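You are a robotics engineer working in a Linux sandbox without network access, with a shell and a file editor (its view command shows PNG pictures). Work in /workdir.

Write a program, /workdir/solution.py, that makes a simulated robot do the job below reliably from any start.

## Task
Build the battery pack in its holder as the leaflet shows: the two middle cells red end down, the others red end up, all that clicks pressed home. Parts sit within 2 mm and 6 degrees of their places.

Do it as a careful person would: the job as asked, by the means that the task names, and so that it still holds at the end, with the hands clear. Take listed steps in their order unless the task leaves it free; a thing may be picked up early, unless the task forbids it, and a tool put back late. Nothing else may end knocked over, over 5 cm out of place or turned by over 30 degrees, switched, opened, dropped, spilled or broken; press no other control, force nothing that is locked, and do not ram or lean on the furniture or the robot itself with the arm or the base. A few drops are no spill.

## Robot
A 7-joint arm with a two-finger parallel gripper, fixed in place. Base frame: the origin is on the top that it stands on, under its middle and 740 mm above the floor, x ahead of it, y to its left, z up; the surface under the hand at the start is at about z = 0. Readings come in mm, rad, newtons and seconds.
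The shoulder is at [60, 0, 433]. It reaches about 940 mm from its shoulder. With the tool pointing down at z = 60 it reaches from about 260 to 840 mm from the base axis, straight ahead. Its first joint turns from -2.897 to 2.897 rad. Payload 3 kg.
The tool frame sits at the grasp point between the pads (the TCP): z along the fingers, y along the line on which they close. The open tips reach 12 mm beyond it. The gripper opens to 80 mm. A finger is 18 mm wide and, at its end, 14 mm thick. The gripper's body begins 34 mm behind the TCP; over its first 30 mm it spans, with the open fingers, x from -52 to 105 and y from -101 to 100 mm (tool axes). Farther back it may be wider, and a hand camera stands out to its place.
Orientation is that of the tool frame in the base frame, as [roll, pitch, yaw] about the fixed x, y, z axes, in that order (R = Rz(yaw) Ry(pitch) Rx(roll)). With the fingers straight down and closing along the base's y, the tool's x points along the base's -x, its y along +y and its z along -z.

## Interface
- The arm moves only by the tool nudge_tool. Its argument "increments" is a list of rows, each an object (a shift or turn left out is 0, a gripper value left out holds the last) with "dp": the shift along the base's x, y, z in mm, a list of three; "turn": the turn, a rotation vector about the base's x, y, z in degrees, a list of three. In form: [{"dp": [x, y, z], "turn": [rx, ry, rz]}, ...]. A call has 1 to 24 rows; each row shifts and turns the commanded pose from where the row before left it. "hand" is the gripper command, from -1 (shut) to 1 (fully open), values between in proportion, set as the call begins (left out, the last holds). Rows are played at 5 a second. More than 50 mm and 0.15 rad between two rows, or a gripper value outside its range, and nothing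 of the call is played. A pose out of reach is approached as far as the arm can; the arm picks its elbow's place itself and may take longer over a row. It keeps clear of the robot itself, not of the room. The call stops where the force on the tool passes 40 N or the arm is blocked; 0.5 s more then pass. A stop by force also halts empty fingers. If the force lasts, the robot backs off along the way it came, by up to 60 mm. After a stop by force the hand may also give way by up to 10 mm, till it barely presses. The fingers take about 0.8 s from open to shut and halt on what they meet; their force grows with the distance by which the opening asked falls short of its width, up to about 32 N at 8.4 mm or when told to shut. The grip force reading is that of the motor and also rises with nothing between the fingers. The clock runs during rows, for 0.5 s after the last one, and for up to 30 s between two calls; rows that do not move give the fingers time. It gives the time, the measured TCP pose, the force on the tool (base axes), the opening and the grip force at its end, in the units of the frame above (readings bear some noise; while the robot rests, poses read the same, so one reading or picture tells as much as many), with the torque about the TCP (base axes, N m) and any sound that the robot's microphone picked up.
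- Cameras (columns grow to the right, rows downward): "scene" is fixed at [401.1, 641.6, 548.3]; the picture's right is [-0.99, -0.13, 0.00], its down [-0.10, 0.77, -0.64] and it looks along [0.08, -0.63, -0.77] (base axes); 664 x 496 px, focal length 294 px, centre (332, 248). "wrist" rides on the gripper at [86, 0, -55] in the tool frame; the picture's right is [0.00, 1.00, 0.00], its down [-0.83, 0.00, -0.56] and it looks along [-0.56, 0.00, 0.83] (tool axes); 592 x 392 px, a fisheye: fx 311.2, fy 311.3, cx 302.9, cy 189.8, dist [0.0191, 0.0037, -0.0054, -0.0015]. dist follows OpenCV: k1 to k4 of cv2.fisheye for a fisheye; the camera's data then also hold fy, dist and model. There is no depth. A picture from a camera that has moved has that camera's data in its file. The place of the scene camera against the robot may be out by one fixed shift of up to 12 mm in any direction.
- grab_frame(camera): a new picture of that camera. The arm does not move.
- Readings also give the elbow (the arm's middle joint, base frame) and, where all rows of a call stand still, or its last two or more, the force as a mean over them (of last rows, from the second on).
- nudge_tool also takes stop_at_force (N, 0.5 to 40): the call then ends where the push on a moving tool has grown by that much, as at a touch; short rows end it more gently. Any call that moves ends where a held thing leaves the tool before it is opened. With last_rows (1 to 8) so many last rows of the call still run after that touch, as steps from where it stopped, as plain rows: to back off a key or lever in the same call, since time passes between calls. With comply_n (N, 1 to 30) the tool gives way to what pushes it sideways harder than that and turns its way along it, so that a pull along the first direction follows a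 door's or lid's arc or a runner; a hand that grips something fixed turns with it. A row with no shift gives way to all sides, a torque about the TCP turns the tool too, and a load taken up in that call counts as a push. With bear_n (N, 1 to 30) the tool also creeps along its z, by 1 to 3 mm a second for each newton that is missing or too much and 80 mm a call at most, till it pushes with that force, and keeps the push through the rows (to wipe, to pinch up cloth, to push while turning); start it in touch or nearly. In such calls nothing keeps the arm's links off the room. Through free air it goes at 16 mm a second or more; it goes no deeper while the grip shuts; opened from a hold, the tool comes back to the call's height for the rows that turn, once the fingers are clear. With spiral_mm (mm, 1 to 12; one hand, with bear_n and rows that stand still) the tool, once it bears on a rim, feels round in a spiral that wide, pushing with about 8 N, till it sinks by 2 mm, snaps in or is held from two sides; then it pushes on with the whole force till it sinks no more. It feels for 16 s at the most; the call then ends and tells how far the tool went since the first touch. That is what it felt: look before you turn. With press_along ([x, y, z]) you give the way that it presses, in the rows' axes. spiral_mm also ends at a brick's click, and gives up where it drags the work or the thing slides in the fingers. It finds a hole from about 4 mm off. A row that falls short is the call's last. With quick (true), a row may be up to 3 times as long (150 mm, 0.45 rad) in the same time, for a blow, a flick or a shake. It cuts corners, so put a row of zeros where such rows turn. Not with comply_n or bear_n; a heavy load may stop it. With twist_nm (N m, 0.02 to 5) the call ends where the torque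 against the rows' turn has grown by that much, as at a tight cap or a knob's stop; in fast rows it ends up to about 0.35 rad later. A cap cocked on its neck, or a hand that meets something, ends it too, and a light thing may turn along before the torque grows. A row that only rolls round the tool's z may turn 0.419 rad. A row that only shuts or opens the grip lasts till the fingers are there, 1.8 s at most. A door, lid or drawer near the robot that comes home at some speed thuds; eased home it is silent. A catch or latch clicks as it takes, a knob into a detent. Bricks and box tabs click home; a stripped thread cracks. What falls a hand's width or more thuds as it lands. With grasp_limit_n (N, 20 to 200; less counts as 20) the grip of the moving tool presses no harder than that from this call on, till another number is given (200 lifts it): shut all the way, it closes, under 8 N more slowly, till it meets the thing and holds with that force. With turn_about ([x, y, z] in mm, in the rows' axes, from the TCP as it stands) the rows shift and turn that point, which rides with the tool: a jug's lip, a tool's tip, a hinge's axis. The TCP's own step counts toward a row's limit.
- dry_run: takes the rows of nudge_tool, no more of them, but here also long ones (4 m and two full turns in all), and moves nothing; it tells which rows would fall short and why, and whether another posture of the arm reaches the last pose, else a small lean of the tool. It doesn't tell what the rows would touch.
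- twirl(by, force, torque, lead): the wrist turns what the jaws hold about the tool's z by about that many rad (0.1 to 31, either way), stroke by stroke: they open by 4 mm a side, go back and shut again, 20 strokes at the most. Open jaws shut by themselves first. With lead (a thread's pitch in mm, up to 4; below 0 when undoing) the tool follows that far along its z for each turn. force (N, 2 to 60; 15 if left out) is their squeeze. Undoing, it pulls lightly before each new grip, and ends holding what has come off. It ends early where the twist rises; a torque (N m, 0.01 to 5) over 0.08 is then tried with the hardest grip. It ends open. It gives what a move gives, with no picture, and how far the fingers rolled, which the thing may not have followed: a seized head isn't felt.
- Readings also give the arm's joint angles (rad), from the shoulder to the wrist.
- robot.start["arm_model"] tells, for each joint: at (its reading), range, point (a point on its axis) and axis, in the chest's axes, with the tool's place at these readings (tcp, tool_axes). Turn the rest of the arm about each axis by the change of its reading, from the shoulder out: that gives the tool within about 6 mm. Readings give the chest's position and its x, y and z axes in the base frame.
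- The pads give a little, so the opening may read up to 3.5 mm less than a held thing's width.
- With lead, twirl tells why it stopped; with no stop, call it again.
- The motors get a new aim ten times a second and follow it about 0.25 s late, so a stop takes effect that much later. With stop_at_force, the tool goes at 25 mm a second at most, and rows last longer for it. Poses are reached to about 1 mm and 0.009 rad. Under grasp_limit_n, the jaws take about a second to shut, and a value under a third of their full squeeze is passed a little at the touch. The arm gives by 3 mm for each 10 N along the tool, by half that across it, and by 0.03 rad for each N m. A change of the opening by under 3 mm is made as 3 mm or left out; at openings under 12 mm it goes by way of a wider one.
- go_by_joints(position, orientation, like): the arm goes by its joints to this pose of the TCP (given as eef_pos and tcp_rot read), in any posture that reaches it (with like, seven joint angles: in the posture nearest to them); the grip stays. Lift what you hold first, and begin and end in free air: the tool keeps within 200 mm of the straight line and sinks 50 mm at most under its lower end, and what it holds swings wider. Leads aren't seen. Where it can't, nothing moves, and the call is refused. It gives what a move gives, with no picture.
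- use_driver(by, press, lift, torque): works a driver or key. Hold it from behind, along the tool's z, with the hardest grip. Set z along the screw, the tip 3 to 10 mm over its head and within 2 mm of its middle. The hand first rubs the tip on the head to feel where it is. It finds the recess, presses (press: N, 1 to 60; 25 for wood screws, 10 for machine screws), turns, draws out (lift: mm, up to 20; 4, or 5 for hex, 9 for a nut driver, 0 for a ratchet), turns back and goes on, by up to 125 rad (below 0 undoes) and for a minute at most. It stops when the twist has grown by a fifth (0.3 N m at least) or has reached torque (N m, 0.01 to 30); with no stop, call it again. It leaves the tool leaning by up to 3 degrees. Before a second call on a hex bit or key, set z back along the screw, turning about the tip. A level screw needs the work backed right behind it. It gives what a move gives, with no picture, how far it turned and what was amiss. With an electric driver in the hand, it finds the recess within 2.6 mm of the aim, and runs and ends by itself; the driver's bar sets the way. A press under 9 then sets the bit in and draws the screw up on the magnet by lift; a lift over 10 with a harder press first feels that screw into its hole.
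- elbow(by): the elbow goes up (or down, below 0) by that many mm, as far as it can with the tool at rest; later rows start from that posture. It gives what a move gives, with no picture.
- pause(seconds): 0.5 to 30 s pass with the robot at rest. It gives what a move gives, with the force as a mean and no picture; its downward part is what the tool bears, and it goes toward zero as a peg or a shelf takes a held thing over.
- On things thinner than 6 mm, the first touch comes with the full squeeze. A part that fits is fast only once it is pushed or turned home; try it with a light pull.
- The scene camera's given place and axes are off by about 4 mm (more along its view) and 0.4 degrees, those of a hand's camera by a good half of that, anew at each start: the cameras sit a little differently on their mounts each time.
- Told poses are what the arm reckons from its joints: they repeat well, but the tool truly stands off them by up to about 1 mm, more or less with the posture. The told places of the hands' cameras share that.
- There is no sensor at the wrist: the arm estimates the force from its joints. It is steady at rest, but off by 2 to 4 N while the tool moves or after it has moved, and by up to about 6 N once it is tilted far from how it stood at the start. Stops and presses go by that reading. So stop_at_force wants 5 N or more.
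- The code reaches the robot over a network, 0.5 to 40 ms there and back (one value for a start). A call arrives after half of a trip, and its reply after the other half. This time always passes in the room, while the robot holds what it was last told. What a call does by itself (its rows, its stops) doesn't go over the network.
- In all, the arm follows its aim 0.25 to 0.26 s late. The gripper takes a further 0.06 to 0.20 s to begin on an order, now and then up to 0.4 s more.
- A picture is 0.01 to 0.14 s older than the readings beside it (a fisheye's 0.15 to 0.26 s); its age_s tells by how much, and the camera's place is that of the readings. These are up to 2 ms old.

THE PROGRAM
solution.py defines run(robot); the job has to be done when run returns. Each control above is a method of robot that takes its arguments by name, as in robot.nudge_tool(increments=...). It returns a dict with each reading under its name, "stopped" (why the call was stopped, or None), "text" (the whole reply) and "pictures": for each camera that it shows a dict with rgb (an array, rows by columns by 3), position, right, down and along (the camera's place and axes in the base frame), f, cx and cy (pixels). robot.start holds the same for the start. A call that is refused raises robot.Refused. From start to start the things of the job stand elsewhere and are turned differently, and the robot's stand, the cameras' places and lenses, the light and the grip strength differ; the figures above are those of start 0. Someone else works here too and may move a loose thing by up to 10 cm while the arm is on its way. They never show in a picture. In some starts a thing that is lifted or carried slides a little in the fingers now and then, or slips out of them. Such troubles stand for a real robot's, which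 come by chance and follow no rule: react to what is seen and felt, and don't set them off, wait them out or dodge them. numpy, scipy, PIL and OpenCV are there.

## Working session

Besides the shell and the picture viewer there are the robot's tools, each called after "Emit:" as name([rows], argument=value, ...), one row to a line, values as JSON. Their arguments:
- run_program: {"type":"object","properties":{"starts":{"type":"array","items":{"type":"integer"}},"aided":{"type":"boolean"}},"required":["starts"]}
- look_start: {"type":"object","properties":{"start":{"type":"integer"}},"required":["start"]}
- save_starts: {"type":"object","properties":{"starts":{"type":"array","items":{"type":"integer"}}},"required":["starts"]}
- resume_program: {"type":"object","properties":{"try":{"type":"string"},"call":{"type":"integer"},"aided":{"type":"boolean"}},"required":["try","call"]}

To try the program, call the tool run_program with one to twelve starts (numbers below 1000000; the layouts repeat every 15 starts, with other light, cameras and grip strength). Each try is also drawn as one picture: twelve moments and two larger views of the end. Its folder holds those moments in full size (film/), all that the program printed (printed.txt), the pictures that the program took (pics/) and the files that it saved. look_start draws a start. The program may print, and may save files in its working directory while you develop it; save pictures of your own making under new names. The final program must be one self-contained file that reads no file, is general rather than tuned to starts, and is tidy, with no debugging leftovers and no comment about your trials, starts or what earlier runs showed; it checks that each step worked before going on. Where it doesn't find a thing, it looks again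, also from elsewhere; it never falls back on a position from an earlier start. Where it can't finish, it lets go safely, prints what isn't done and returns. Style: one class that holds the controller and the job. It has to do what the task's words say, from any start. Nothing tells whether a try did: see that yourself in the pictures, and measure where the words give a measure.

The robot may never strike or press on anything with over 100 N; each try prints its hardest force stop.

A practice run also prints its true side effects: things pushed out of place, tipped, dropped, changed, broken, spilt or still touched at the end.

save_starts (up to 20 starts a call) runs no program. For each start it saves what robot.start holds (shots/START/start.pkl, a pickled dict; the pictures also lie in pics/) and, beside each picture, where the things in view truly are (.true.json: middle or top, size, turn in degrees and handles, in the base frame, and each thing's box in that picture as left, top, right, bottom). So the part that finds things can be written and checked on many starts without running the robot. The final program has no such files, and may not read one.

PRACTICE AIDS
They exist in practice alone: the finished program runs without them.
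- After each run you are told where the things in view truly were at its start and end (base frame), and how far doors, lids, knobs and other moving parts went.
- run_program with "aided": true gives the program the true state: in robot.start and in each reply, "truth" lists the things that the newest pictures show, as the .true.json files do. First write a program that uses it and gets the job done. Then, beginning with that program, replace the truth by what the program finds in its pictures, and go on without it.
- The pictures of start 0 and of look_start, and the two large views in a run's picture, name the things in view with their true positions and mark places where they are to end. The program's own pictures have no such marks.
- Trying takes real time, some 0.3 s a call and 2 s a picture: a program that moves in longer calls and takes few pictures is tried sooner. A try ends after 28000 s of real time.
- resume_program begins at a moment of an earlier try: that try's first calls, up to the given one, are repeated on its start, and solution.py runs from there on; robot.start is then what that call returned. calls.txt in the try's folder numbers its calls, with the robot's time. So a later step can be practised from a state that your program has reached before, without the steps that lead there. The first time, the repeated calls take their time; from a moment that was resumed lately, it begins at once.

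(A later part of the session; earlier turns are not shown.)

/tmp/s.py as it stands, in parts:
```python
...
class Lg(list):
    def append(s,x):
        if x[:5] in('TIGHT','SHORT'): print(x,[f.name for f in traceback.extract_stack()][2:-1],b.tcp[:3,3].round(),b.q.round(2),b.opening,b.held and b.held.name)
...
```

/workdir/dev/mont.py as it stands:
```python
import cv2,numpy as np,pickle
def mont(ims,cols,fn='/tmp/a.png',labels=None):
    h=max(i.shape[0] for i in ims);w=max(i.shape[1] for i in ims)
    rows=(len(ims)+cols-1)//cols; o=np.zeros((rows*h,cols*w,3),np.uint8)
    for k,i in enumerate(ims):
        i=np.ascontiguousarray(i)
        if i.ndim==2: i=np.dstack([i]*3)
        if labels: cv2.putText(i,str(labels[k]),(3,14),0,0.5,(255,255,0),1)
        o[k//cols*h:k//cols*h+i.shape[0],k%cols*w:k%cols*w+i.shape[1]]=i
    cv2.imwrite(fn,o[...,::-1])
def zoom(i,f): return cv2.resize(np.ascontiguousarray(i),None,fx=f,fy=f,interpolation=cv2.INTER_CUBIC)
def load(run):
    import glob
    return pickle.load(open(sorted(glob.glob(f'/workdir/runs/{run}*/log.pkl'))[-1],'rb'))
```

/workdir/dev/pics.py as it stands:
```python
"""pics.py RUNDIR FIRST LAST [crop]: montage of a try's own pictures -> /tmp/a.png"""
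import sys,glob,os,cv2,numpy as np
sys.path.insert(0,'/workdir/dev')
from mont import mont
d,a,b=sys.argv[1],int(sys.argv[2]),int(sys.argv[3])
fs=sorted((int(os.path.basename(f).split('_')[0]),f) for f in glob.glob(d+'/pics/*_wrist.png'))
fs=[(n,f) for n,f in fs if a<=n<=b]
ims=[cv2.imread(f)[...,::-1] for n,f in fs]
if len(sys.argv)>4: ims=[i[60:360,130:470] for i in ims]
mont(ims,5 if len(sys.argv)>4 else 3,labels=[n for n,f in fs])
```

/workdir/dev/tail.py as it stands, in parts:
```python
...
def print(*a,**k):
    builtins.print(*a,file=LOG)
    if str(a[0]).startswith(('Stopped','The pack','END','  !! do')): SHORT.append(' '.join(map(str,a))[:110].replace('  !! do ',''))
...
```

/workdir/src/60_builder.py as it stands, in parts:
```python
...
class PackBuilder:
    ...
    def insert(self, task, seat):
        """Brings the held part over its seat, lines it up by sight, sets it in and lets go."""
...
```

Emit:
resume_program(try="049_start169", call=1373, aided=true)

```text
start 169: the program ran to its end; ended at 1938 s after 8 calls; force stops 0; side effects: none; picture: runs/052_start169/film.png
truly, at the start (base frame, mm): pack foot middle [434.0, 328.0, 6.0], turned -145.0 degrees; lower cell spacer middle [567.0, 360.0, 10.0], turned -24.0 degrees; lithium cell middle [830.0, 144.0, 37.0], turned -168.0 degrees; lithium cell middle [688.0, 37.0, 33.0], turned -83.0 degrees; lithium cell middle [785.0, 159.0, 37.0], turned 129.0 degrees; lithium cell middle [602.0, 28.0, 33.0], turned -172.0 degrees; lithium cell middle [454.0, 215.0, 33.0], turned 156.0 degrees; lithium cell middle [645.0, 81.0, 33.0], turned -94.0 degrees; upper cell spacer middle [164.0, 329.0, 7.0], turned 25.0 degrees; wide bus plate middle [376.0, 193.0, 8.0],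 turned 158.0 degrees; narrow bus plate middle [290.0, 39.0, 8.0], turned -31.0 degrees; insulating plate middle [811.0, 289.0, 18.0], turned 153.0 degrees; protection board middle [550.0, 99.0, 5.0], turned -72.0 degrees; red fuse middle [543.0, 289.0, 3.0], turned -36.0 degrees; charge indicator middle [594.0, 265.0, 7.0], turned 118.0 degrees; pack sleeve middle [282.0, 297.0, 28.0], turned 115.0 degrees
truly, at the end (base frame, mm): pack foot middle [550.0, 195.0, 15.0], turned -180.0 degrees; pack sleeve middle [550.0, 195.0, 58.0], turned 1.0 degrees; pack lid middle [550.0, 195.0, 106.0], turned -179.0 degrees; dust cap middle [152.0, 61.0, 6.0], turned -90.0 degrees; leaflet middle [557.0, -108.0, 133.0], turned 179.0 degrees
[162.7, 60.7, 22.5] [-1.0, 3.4, 1.3] None
12.8 13.0 0.0
lift 13.0 0.0 None
out 13.0 0.1 None
[{'name': 'dust cap', 'centre': [152.0, 61.0, 6.0], 'size': [16.0, 16.0, 11.0], 'yaw': -90.0, 'tilt': 0, 'foot_top_z': [0.0, 11.0]}]
```

```bash
cd /workdir && cp dev/final_049.py solution.py
```

```text
(no output)
```

```bash
cd /workdir && cat > /tmp/t3.py <<'EOF'
import json,glob,os,cv2,numpy as np,sys
sys.path.insert(0,'/workdir/dev')
from mont import mont
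fs=sorted((int(os.path.basename(f).split('_')[0]),f) for f in glob.glob('/workdir/runs/049_start169/pics/*_wrist.png'))
ims=[];lab=[]
for n,f in fs:
    if n>1135: break
    c=json.load(open(f[:-3]+'json')); d=np.array([175,61,6])-c['position']; v=np.array([d@c['right'],d@c['down'],d@c['along']])
    th=np.arccos(v[2]/np.linalg.norm(v)); u=v[:2]/np.linalg.norm(v[:2])*th*c['f']+[c['cx'],c['cy']]
    if 40<u[0]<550 and 30<u[1]<260 and np.linalg.norm(d)<560:
        im=cv2.imread(f)[...,::-1].copy(); d=np.array([152,61,6])-c['position']; v=np.array([d@c['right'],d@c['down'],d@c['along']])
        th=np.arccos(v[2]/np.linalg.norm(v)); w=v[:2]/np.linalg.norm(v[:2])*th*c['f']+[c['cx'],c['cy']]
        cv2.circle(im,tuple(int(a) for a in w),16,(255,255,0),1); ims.append(im); lab.append(n)
print(lab)
keep=[0,1,2]+list(range(len(lab)))[-9:-3] if len(lab)>9 else range(len(lab))
mont([ims[k] for k in keep],3,labels=[lab[k] for k in keep])
EOF
timeout 100 python /tmp/t3.py
```

```text
[4, 64, 71, 76, 236, 363, 623, 630, 895, 917, 942, 1050, 1054, 1059, 1073, 1078, 1082, 1086, 1090, 1094, 1098, 1111, 1115, 1122]
```

View /tmp/a.png

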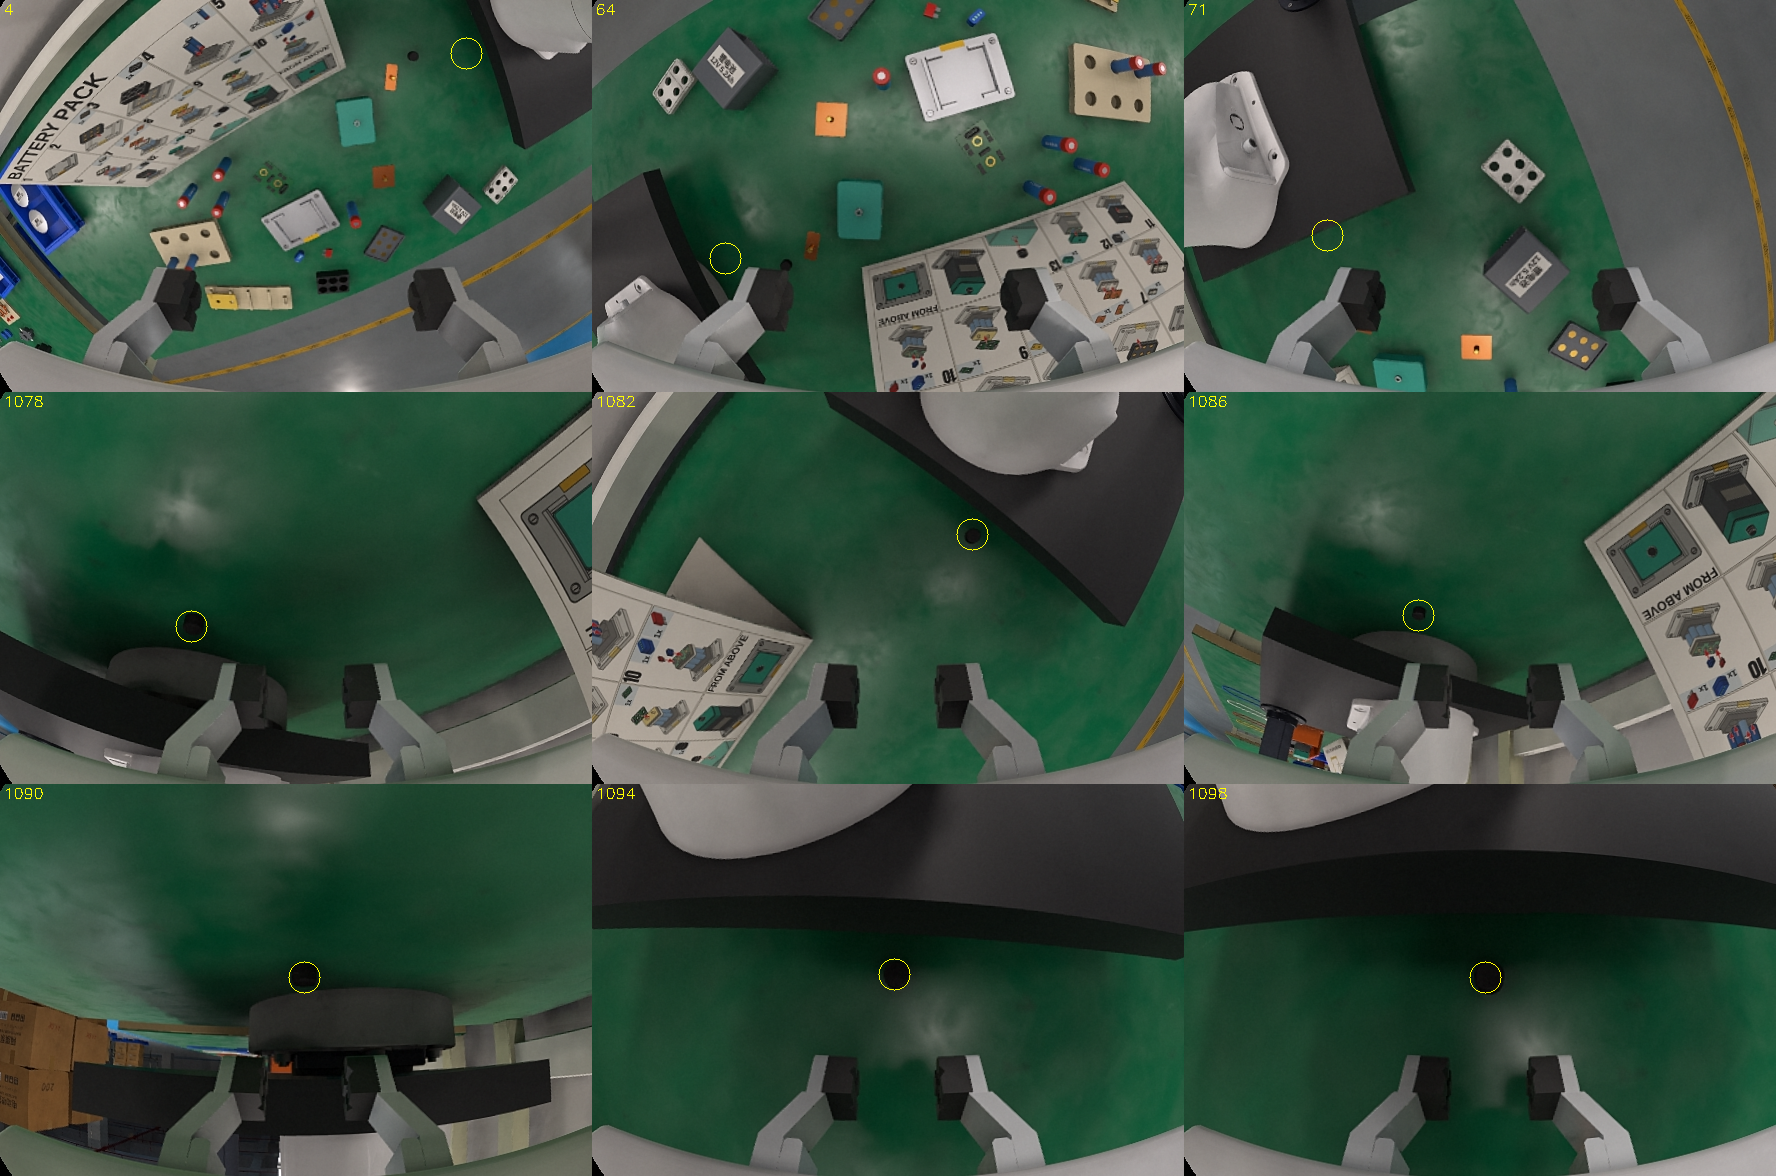

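```bash
cd /workdir && python dev/pics.py runs/049_start169 1040 1080; sed -n 985,1035p runs/049_start169/calls.txt | awk '{printf "%s:%s ", $1,$4}'
```

```text
985:nudge_tool 986:nudge_tool 987:nudge_tool 988:nudge_tool 989:nudge_tool 990:go_by_joints 991:go_by_joints 992:pause 993:grab_frame 994:go_by_joints 995:go_by_joints 996:pause 997:grab_frame 998:nudge_tool 999:go_by_joints 1000:go_by_joints 1001:pause 1002:grab_frame 1003:nudge_tool 1004:nudge_tool 1005:nudge_tool 1006:nudge_tool 1007:pause 1008:nudge_tool 1009:nudge_tool 1010:nudge_tool 1011:go_by_joints 1012:go_by_joints 1013:go_by_joints 1014:go_by_joints 1015:pause 1016:grab_frame 1017:go_by_joints 1018:go_by_joints 1019:pause 1020:grab_frame 1021:go_by_joints 1022:go_by_joints 1023:pause 1024:grab_frame 1025:go_by_joints 1026:go_by_joints 1027:pause 1028:grab_frame 1029:go_by_joints 1030:go_by_joints 1031:pause 1032:grab_frame 1033:go_by_joints 1034:go_by_joints 1035:pause 
```

View /tmp/a.png

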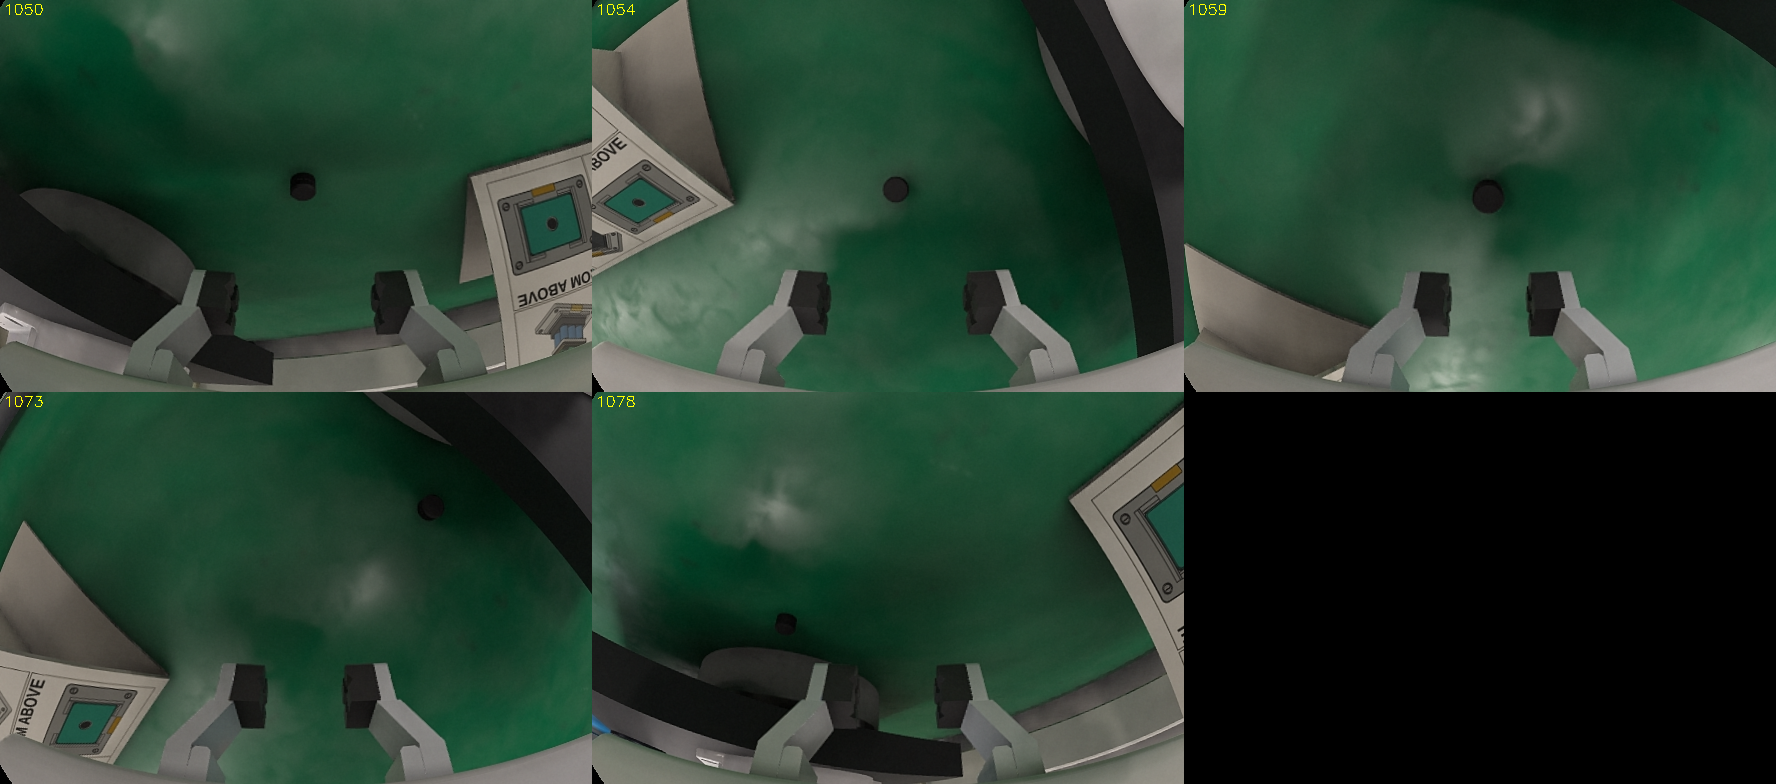

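```bash
cd /workdir && cmp solution.py runs/049_start179/solution.py && echo "solution.py = tested build"; cat > /tmp/t4.py <<'EOF'
import json,glob,os,cv2,numpy as np,sys
sys.path.insert(0,'/workdir/dev')
from mont import mont
H={170:(527,-251),171:(500,55),172:(550,-104),173:(428,-279),174:(527,-251),175:(428,-279),176:(527,-251),177:(527,-251),178:(428,-279),179:(550,195)}
ims=[];lab=[]
for s,h in H.items():
    fs=sorted((int(os.path.basename(f).split('_')[0]),f) for f in glob.glob(f'/workdir/runs/049_start{s}/pics/*_wrist.png'))
    C=[json.load(open(f[:-3]+'json')) for n,f in fs]; hits=[]
    for k in range(12,len(C)-1):
        p,q=np.array(C[k]['position']),np.array(C[k+1]['position']); a,b=np.array(C[k]['along']),np.array(C[k+1]['along'])
        if a@b>.97: continue
        t=np.linalg.lstsq(np.c_[a,-b],q-p,rcond=None)[0]; x,y=p+a*t[0],q+b*t[1]
        if np.linalg.norm(x-y)<4 and np.linalg.norm(x[:2]-h)<45 and min(t)>150: hits.append((k,x[2],np.linalg.norm(x[:2]-h)))
    print(s,' '.join('%d:%.0f/%.0f'%(fs[k][0],z,r) for k,z,r in hits))
    cells=[k for k,z,r in hits if 66<z<77 and r>8]
    small=[k for k,z,r in hits if 85<z<112 and r>12]
    for k in cells[-1],small[-1],hits[-1][0]:
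        k=min(k,k+1,key=lambda j:C[j]['along'][2])
        ims.append(cv2.resize(cv2.imread(fs[k][1])[110:285,205:400,::-1],None,fx=1.5,fy=1.5)); lab.append('%d/%d'%(s,fs[k][0]))
mont(ims,6,labels=lab)
EOF
timeout 100 python /tmp/t4.py
```

```text
solution.py = tested build
170 196:20/2 240:33/1 346:73/12 445:74/13 480:73/26 514:73/27 549:74/23 614:73/24 681:84/2 748:96/12 754:93/11 779:96/12 812:96/20 848:88/2 882:97/1 961:108/26 1024:104/5 1245:86/1 1299:117/2 1353:124/2
171 199:19/1 237:34/2 335:73/11 433:75/14 470:75/23 534:73/25 598:73/25 666:74/26 726:83/2 759:96/10 808:97/23 859:88/2 894:97/2 964:109/23 1029:103/7 1154:85/2 1206:117/2 1278:125/2
172 82:13/39 85:13/39 214:20/1 285:33/1 382:74/13 507:75/11 541:73/25 577:74/24 613:74/25 679:74/25 753:83/1 787:96/11 821:96/22 856:88/1 888:96/1 957:107/24 992:102/6 1092:86/1 1145:117/1 1196:126/1
173 152:18/1 192:33/2 303:73/11 397:74/14 435:74/26 499:73/27 564:73/24 628:73/24 661:83/2 694:97/12 729:95/20 764:88/2 797:96/2 868:108/26 902:102/4 1034:85/2 1082:117/2 1133:124/2
174 80:12/17 119:12/17 154:13/17 188:14/17 192:16/16 315:19/1 353:33/2 454:74/13 586:74/13 622:74/26 658:74/26 694:74/24 735:74/24 776:83/2 841:96/13 925:96/20 960:88/2 996:96/1 1069:107/26 1104:103/5 1248:86/1 1300:116/1 1350:126/1
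175 119:19/1 156:33/1 256:74/13 357:73/12 422:73/27 457:73/26 492:73/24 587:73/24 620:83/1 654:95/12 726:96/20 806:87/1 839:98/2 906:107/26 940:104/4 1037:86/2 1194:118/1 1247:126/2
176 145:19/0 208:33/1 310:74/12 406:74/13 440:73/25 475:74/25 537:74/25 602:74/25 668:84/1 705:97/11 739:97/22 775:88/0 812:97/1 914:109/24 946:102/6 1046:84/1 1095:118/1 1145:125/1
177 150:19/1 186:33/0 291:73/13 393:73/12 427:75/25 461:75/24 523:72/26 586:73/26 678:84/1 742:97/10 776:95/22 827:87/1 863:97/1 936:107/23 969:103/7 1071:86/1 1122:119/1 1199:29/43 1206:126/1
178 250:19/3 288:32/3 413:73/15 506:73/11 542:73/24 606:73/22 668:73/28 736:74/26 769:83/2 802:96/9 837:96/24 877:86/3 911:97/3 956:109/23 990:103/7 1088:87/3 1138:116/3 1185:125/3
179 152:20/2 190:33/2 294:74/12 396:75/13 430:74/24 466:74/24 503:75/26 569:76/27 603:84/2 642:98/9 680:97/24 722:87/1 754:97/2 854:109/23 890:104/7 1019:86/2 1068:118/1 1145:125/2
```

View /tmp/a.png

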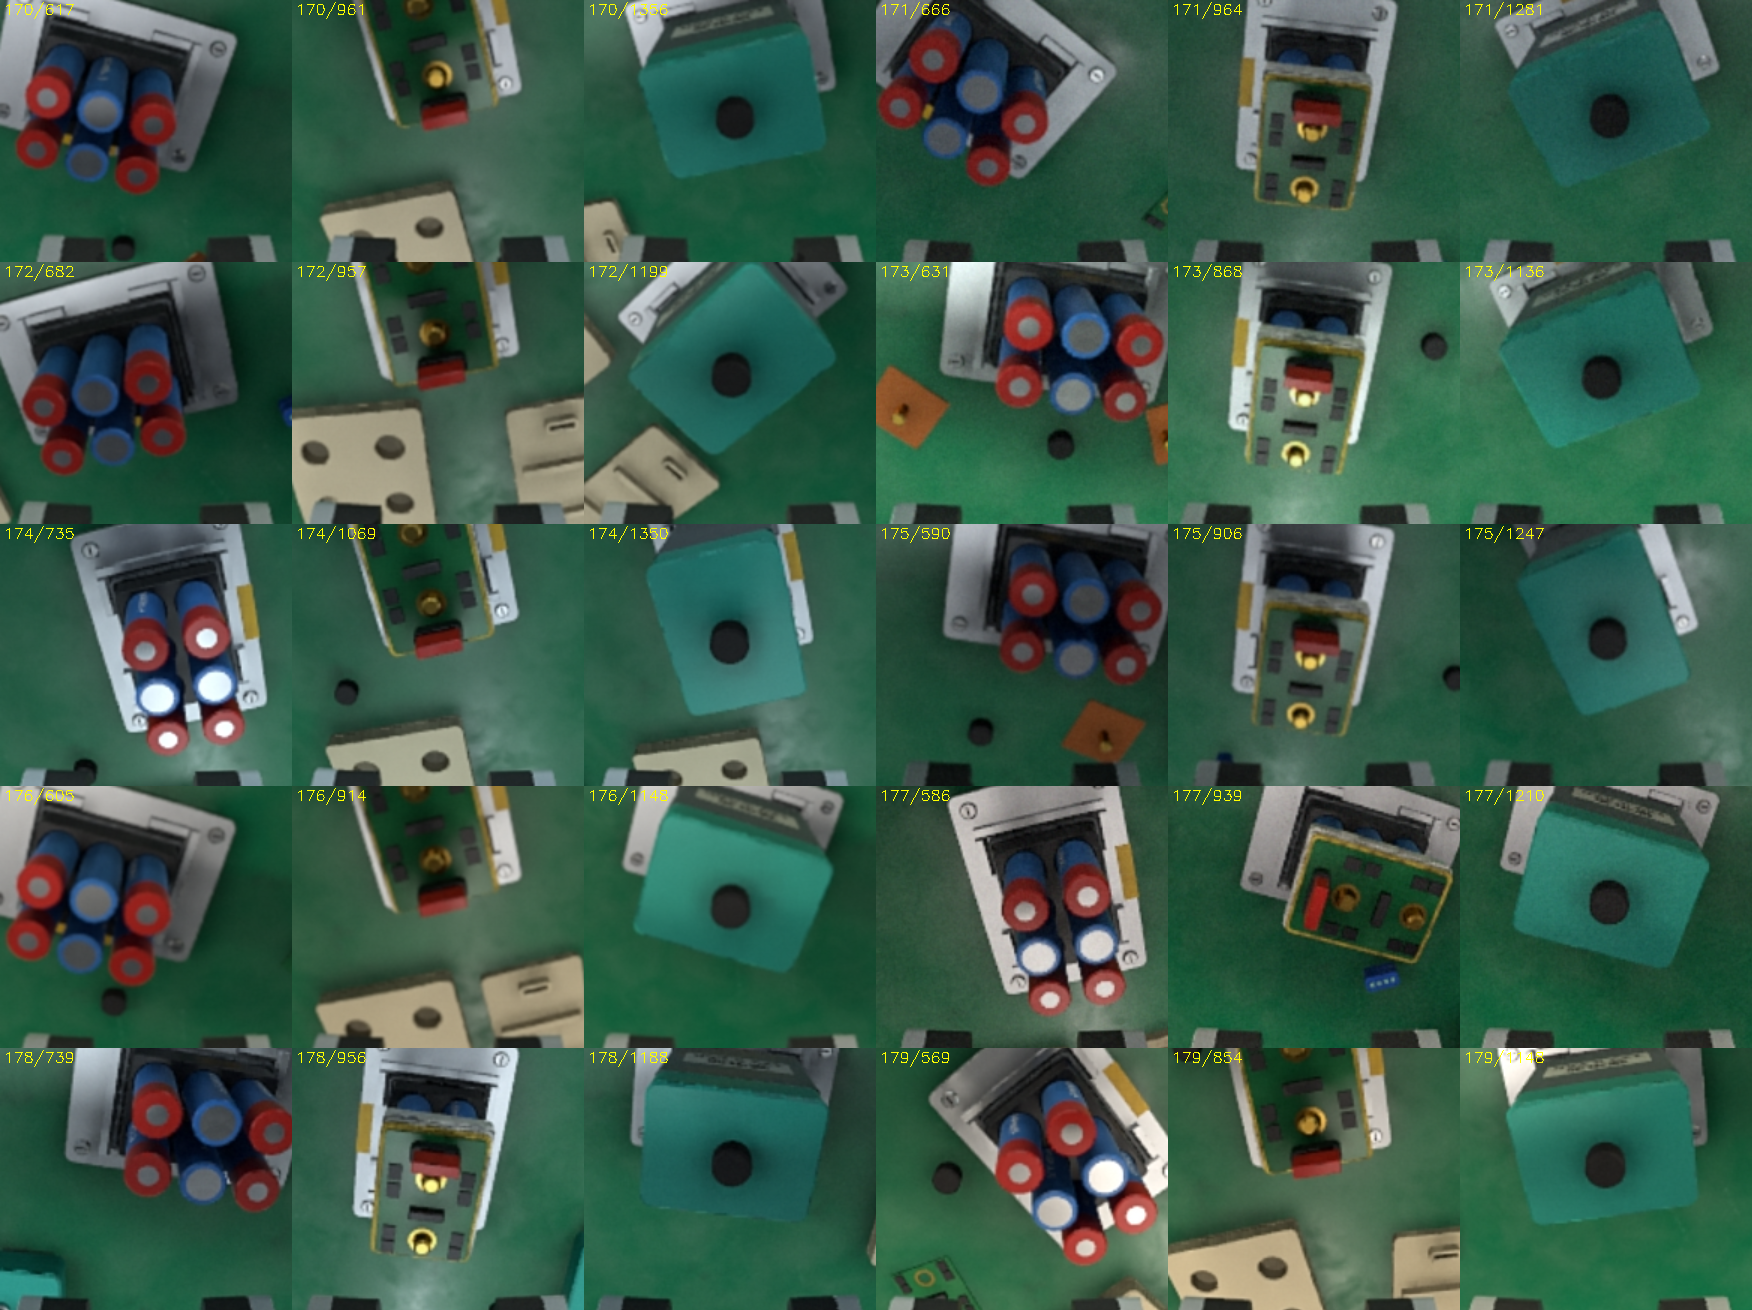

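```bash
cd /workdir && cat > /tmp/t5.py <<'EOF'
import cv2,sys
sys.path.insert(0,'/workdir/dev')
from mont import mont
P={170:1024,171:1029,172:992,173:902,174:1104,175:940,176:946,177:969,178:990,179:890}
mont([cv2.resize(cv2.imread(f'/workdir/runs/049_start{s}/pics/{n}_wrist.png')[110:285,205:400,::-1],None,fx=1.6,fy=1.6) for s,n in P.items()],5,labels=list(P))
EOF
timeout 60 python /tmp/t5.py; grep -v "pause$\|grab_frame$\|go_by_joints$\|nudge_tool$" runs/049_start171/calls.txt | head; cat runs/049_start171/printed.txt; python -m py_compile solution.py && cmp solution.py runs/049_start179/solution.py && echo "solution.py = tested build"; grep -c "truth\|CFG\|pickle" solution.py
```

```text
The pack is built.
solution.py = tested build
0
```

View /tmp/a.png

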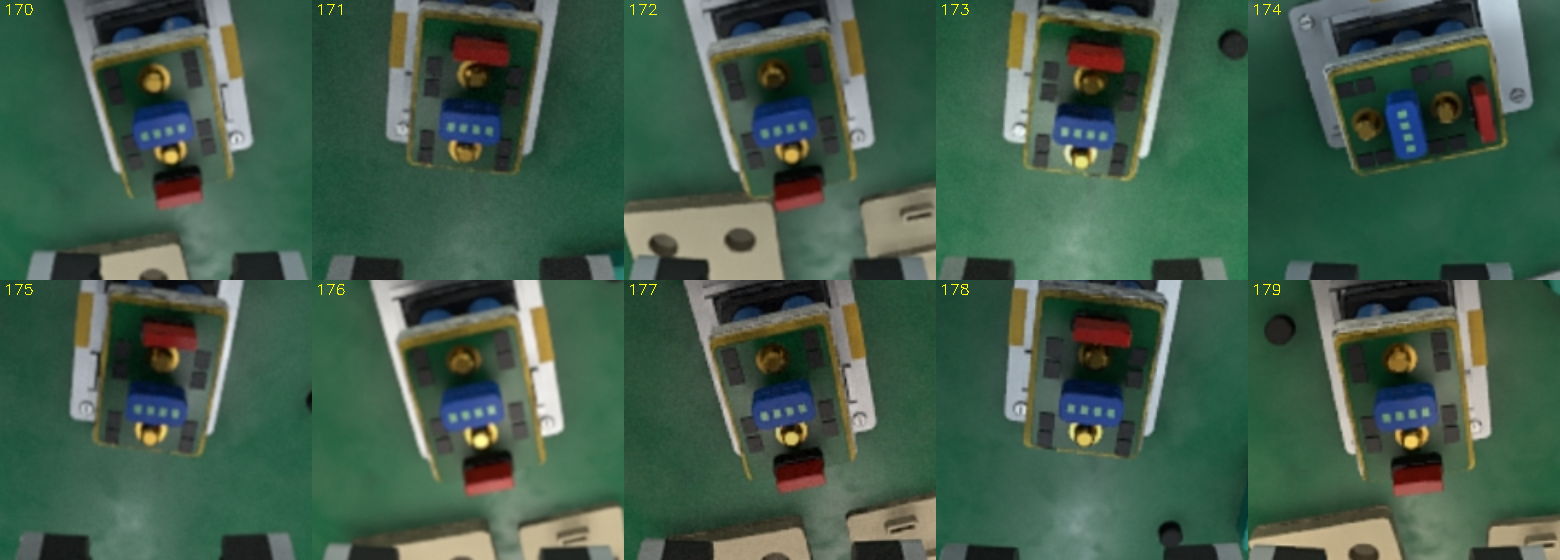

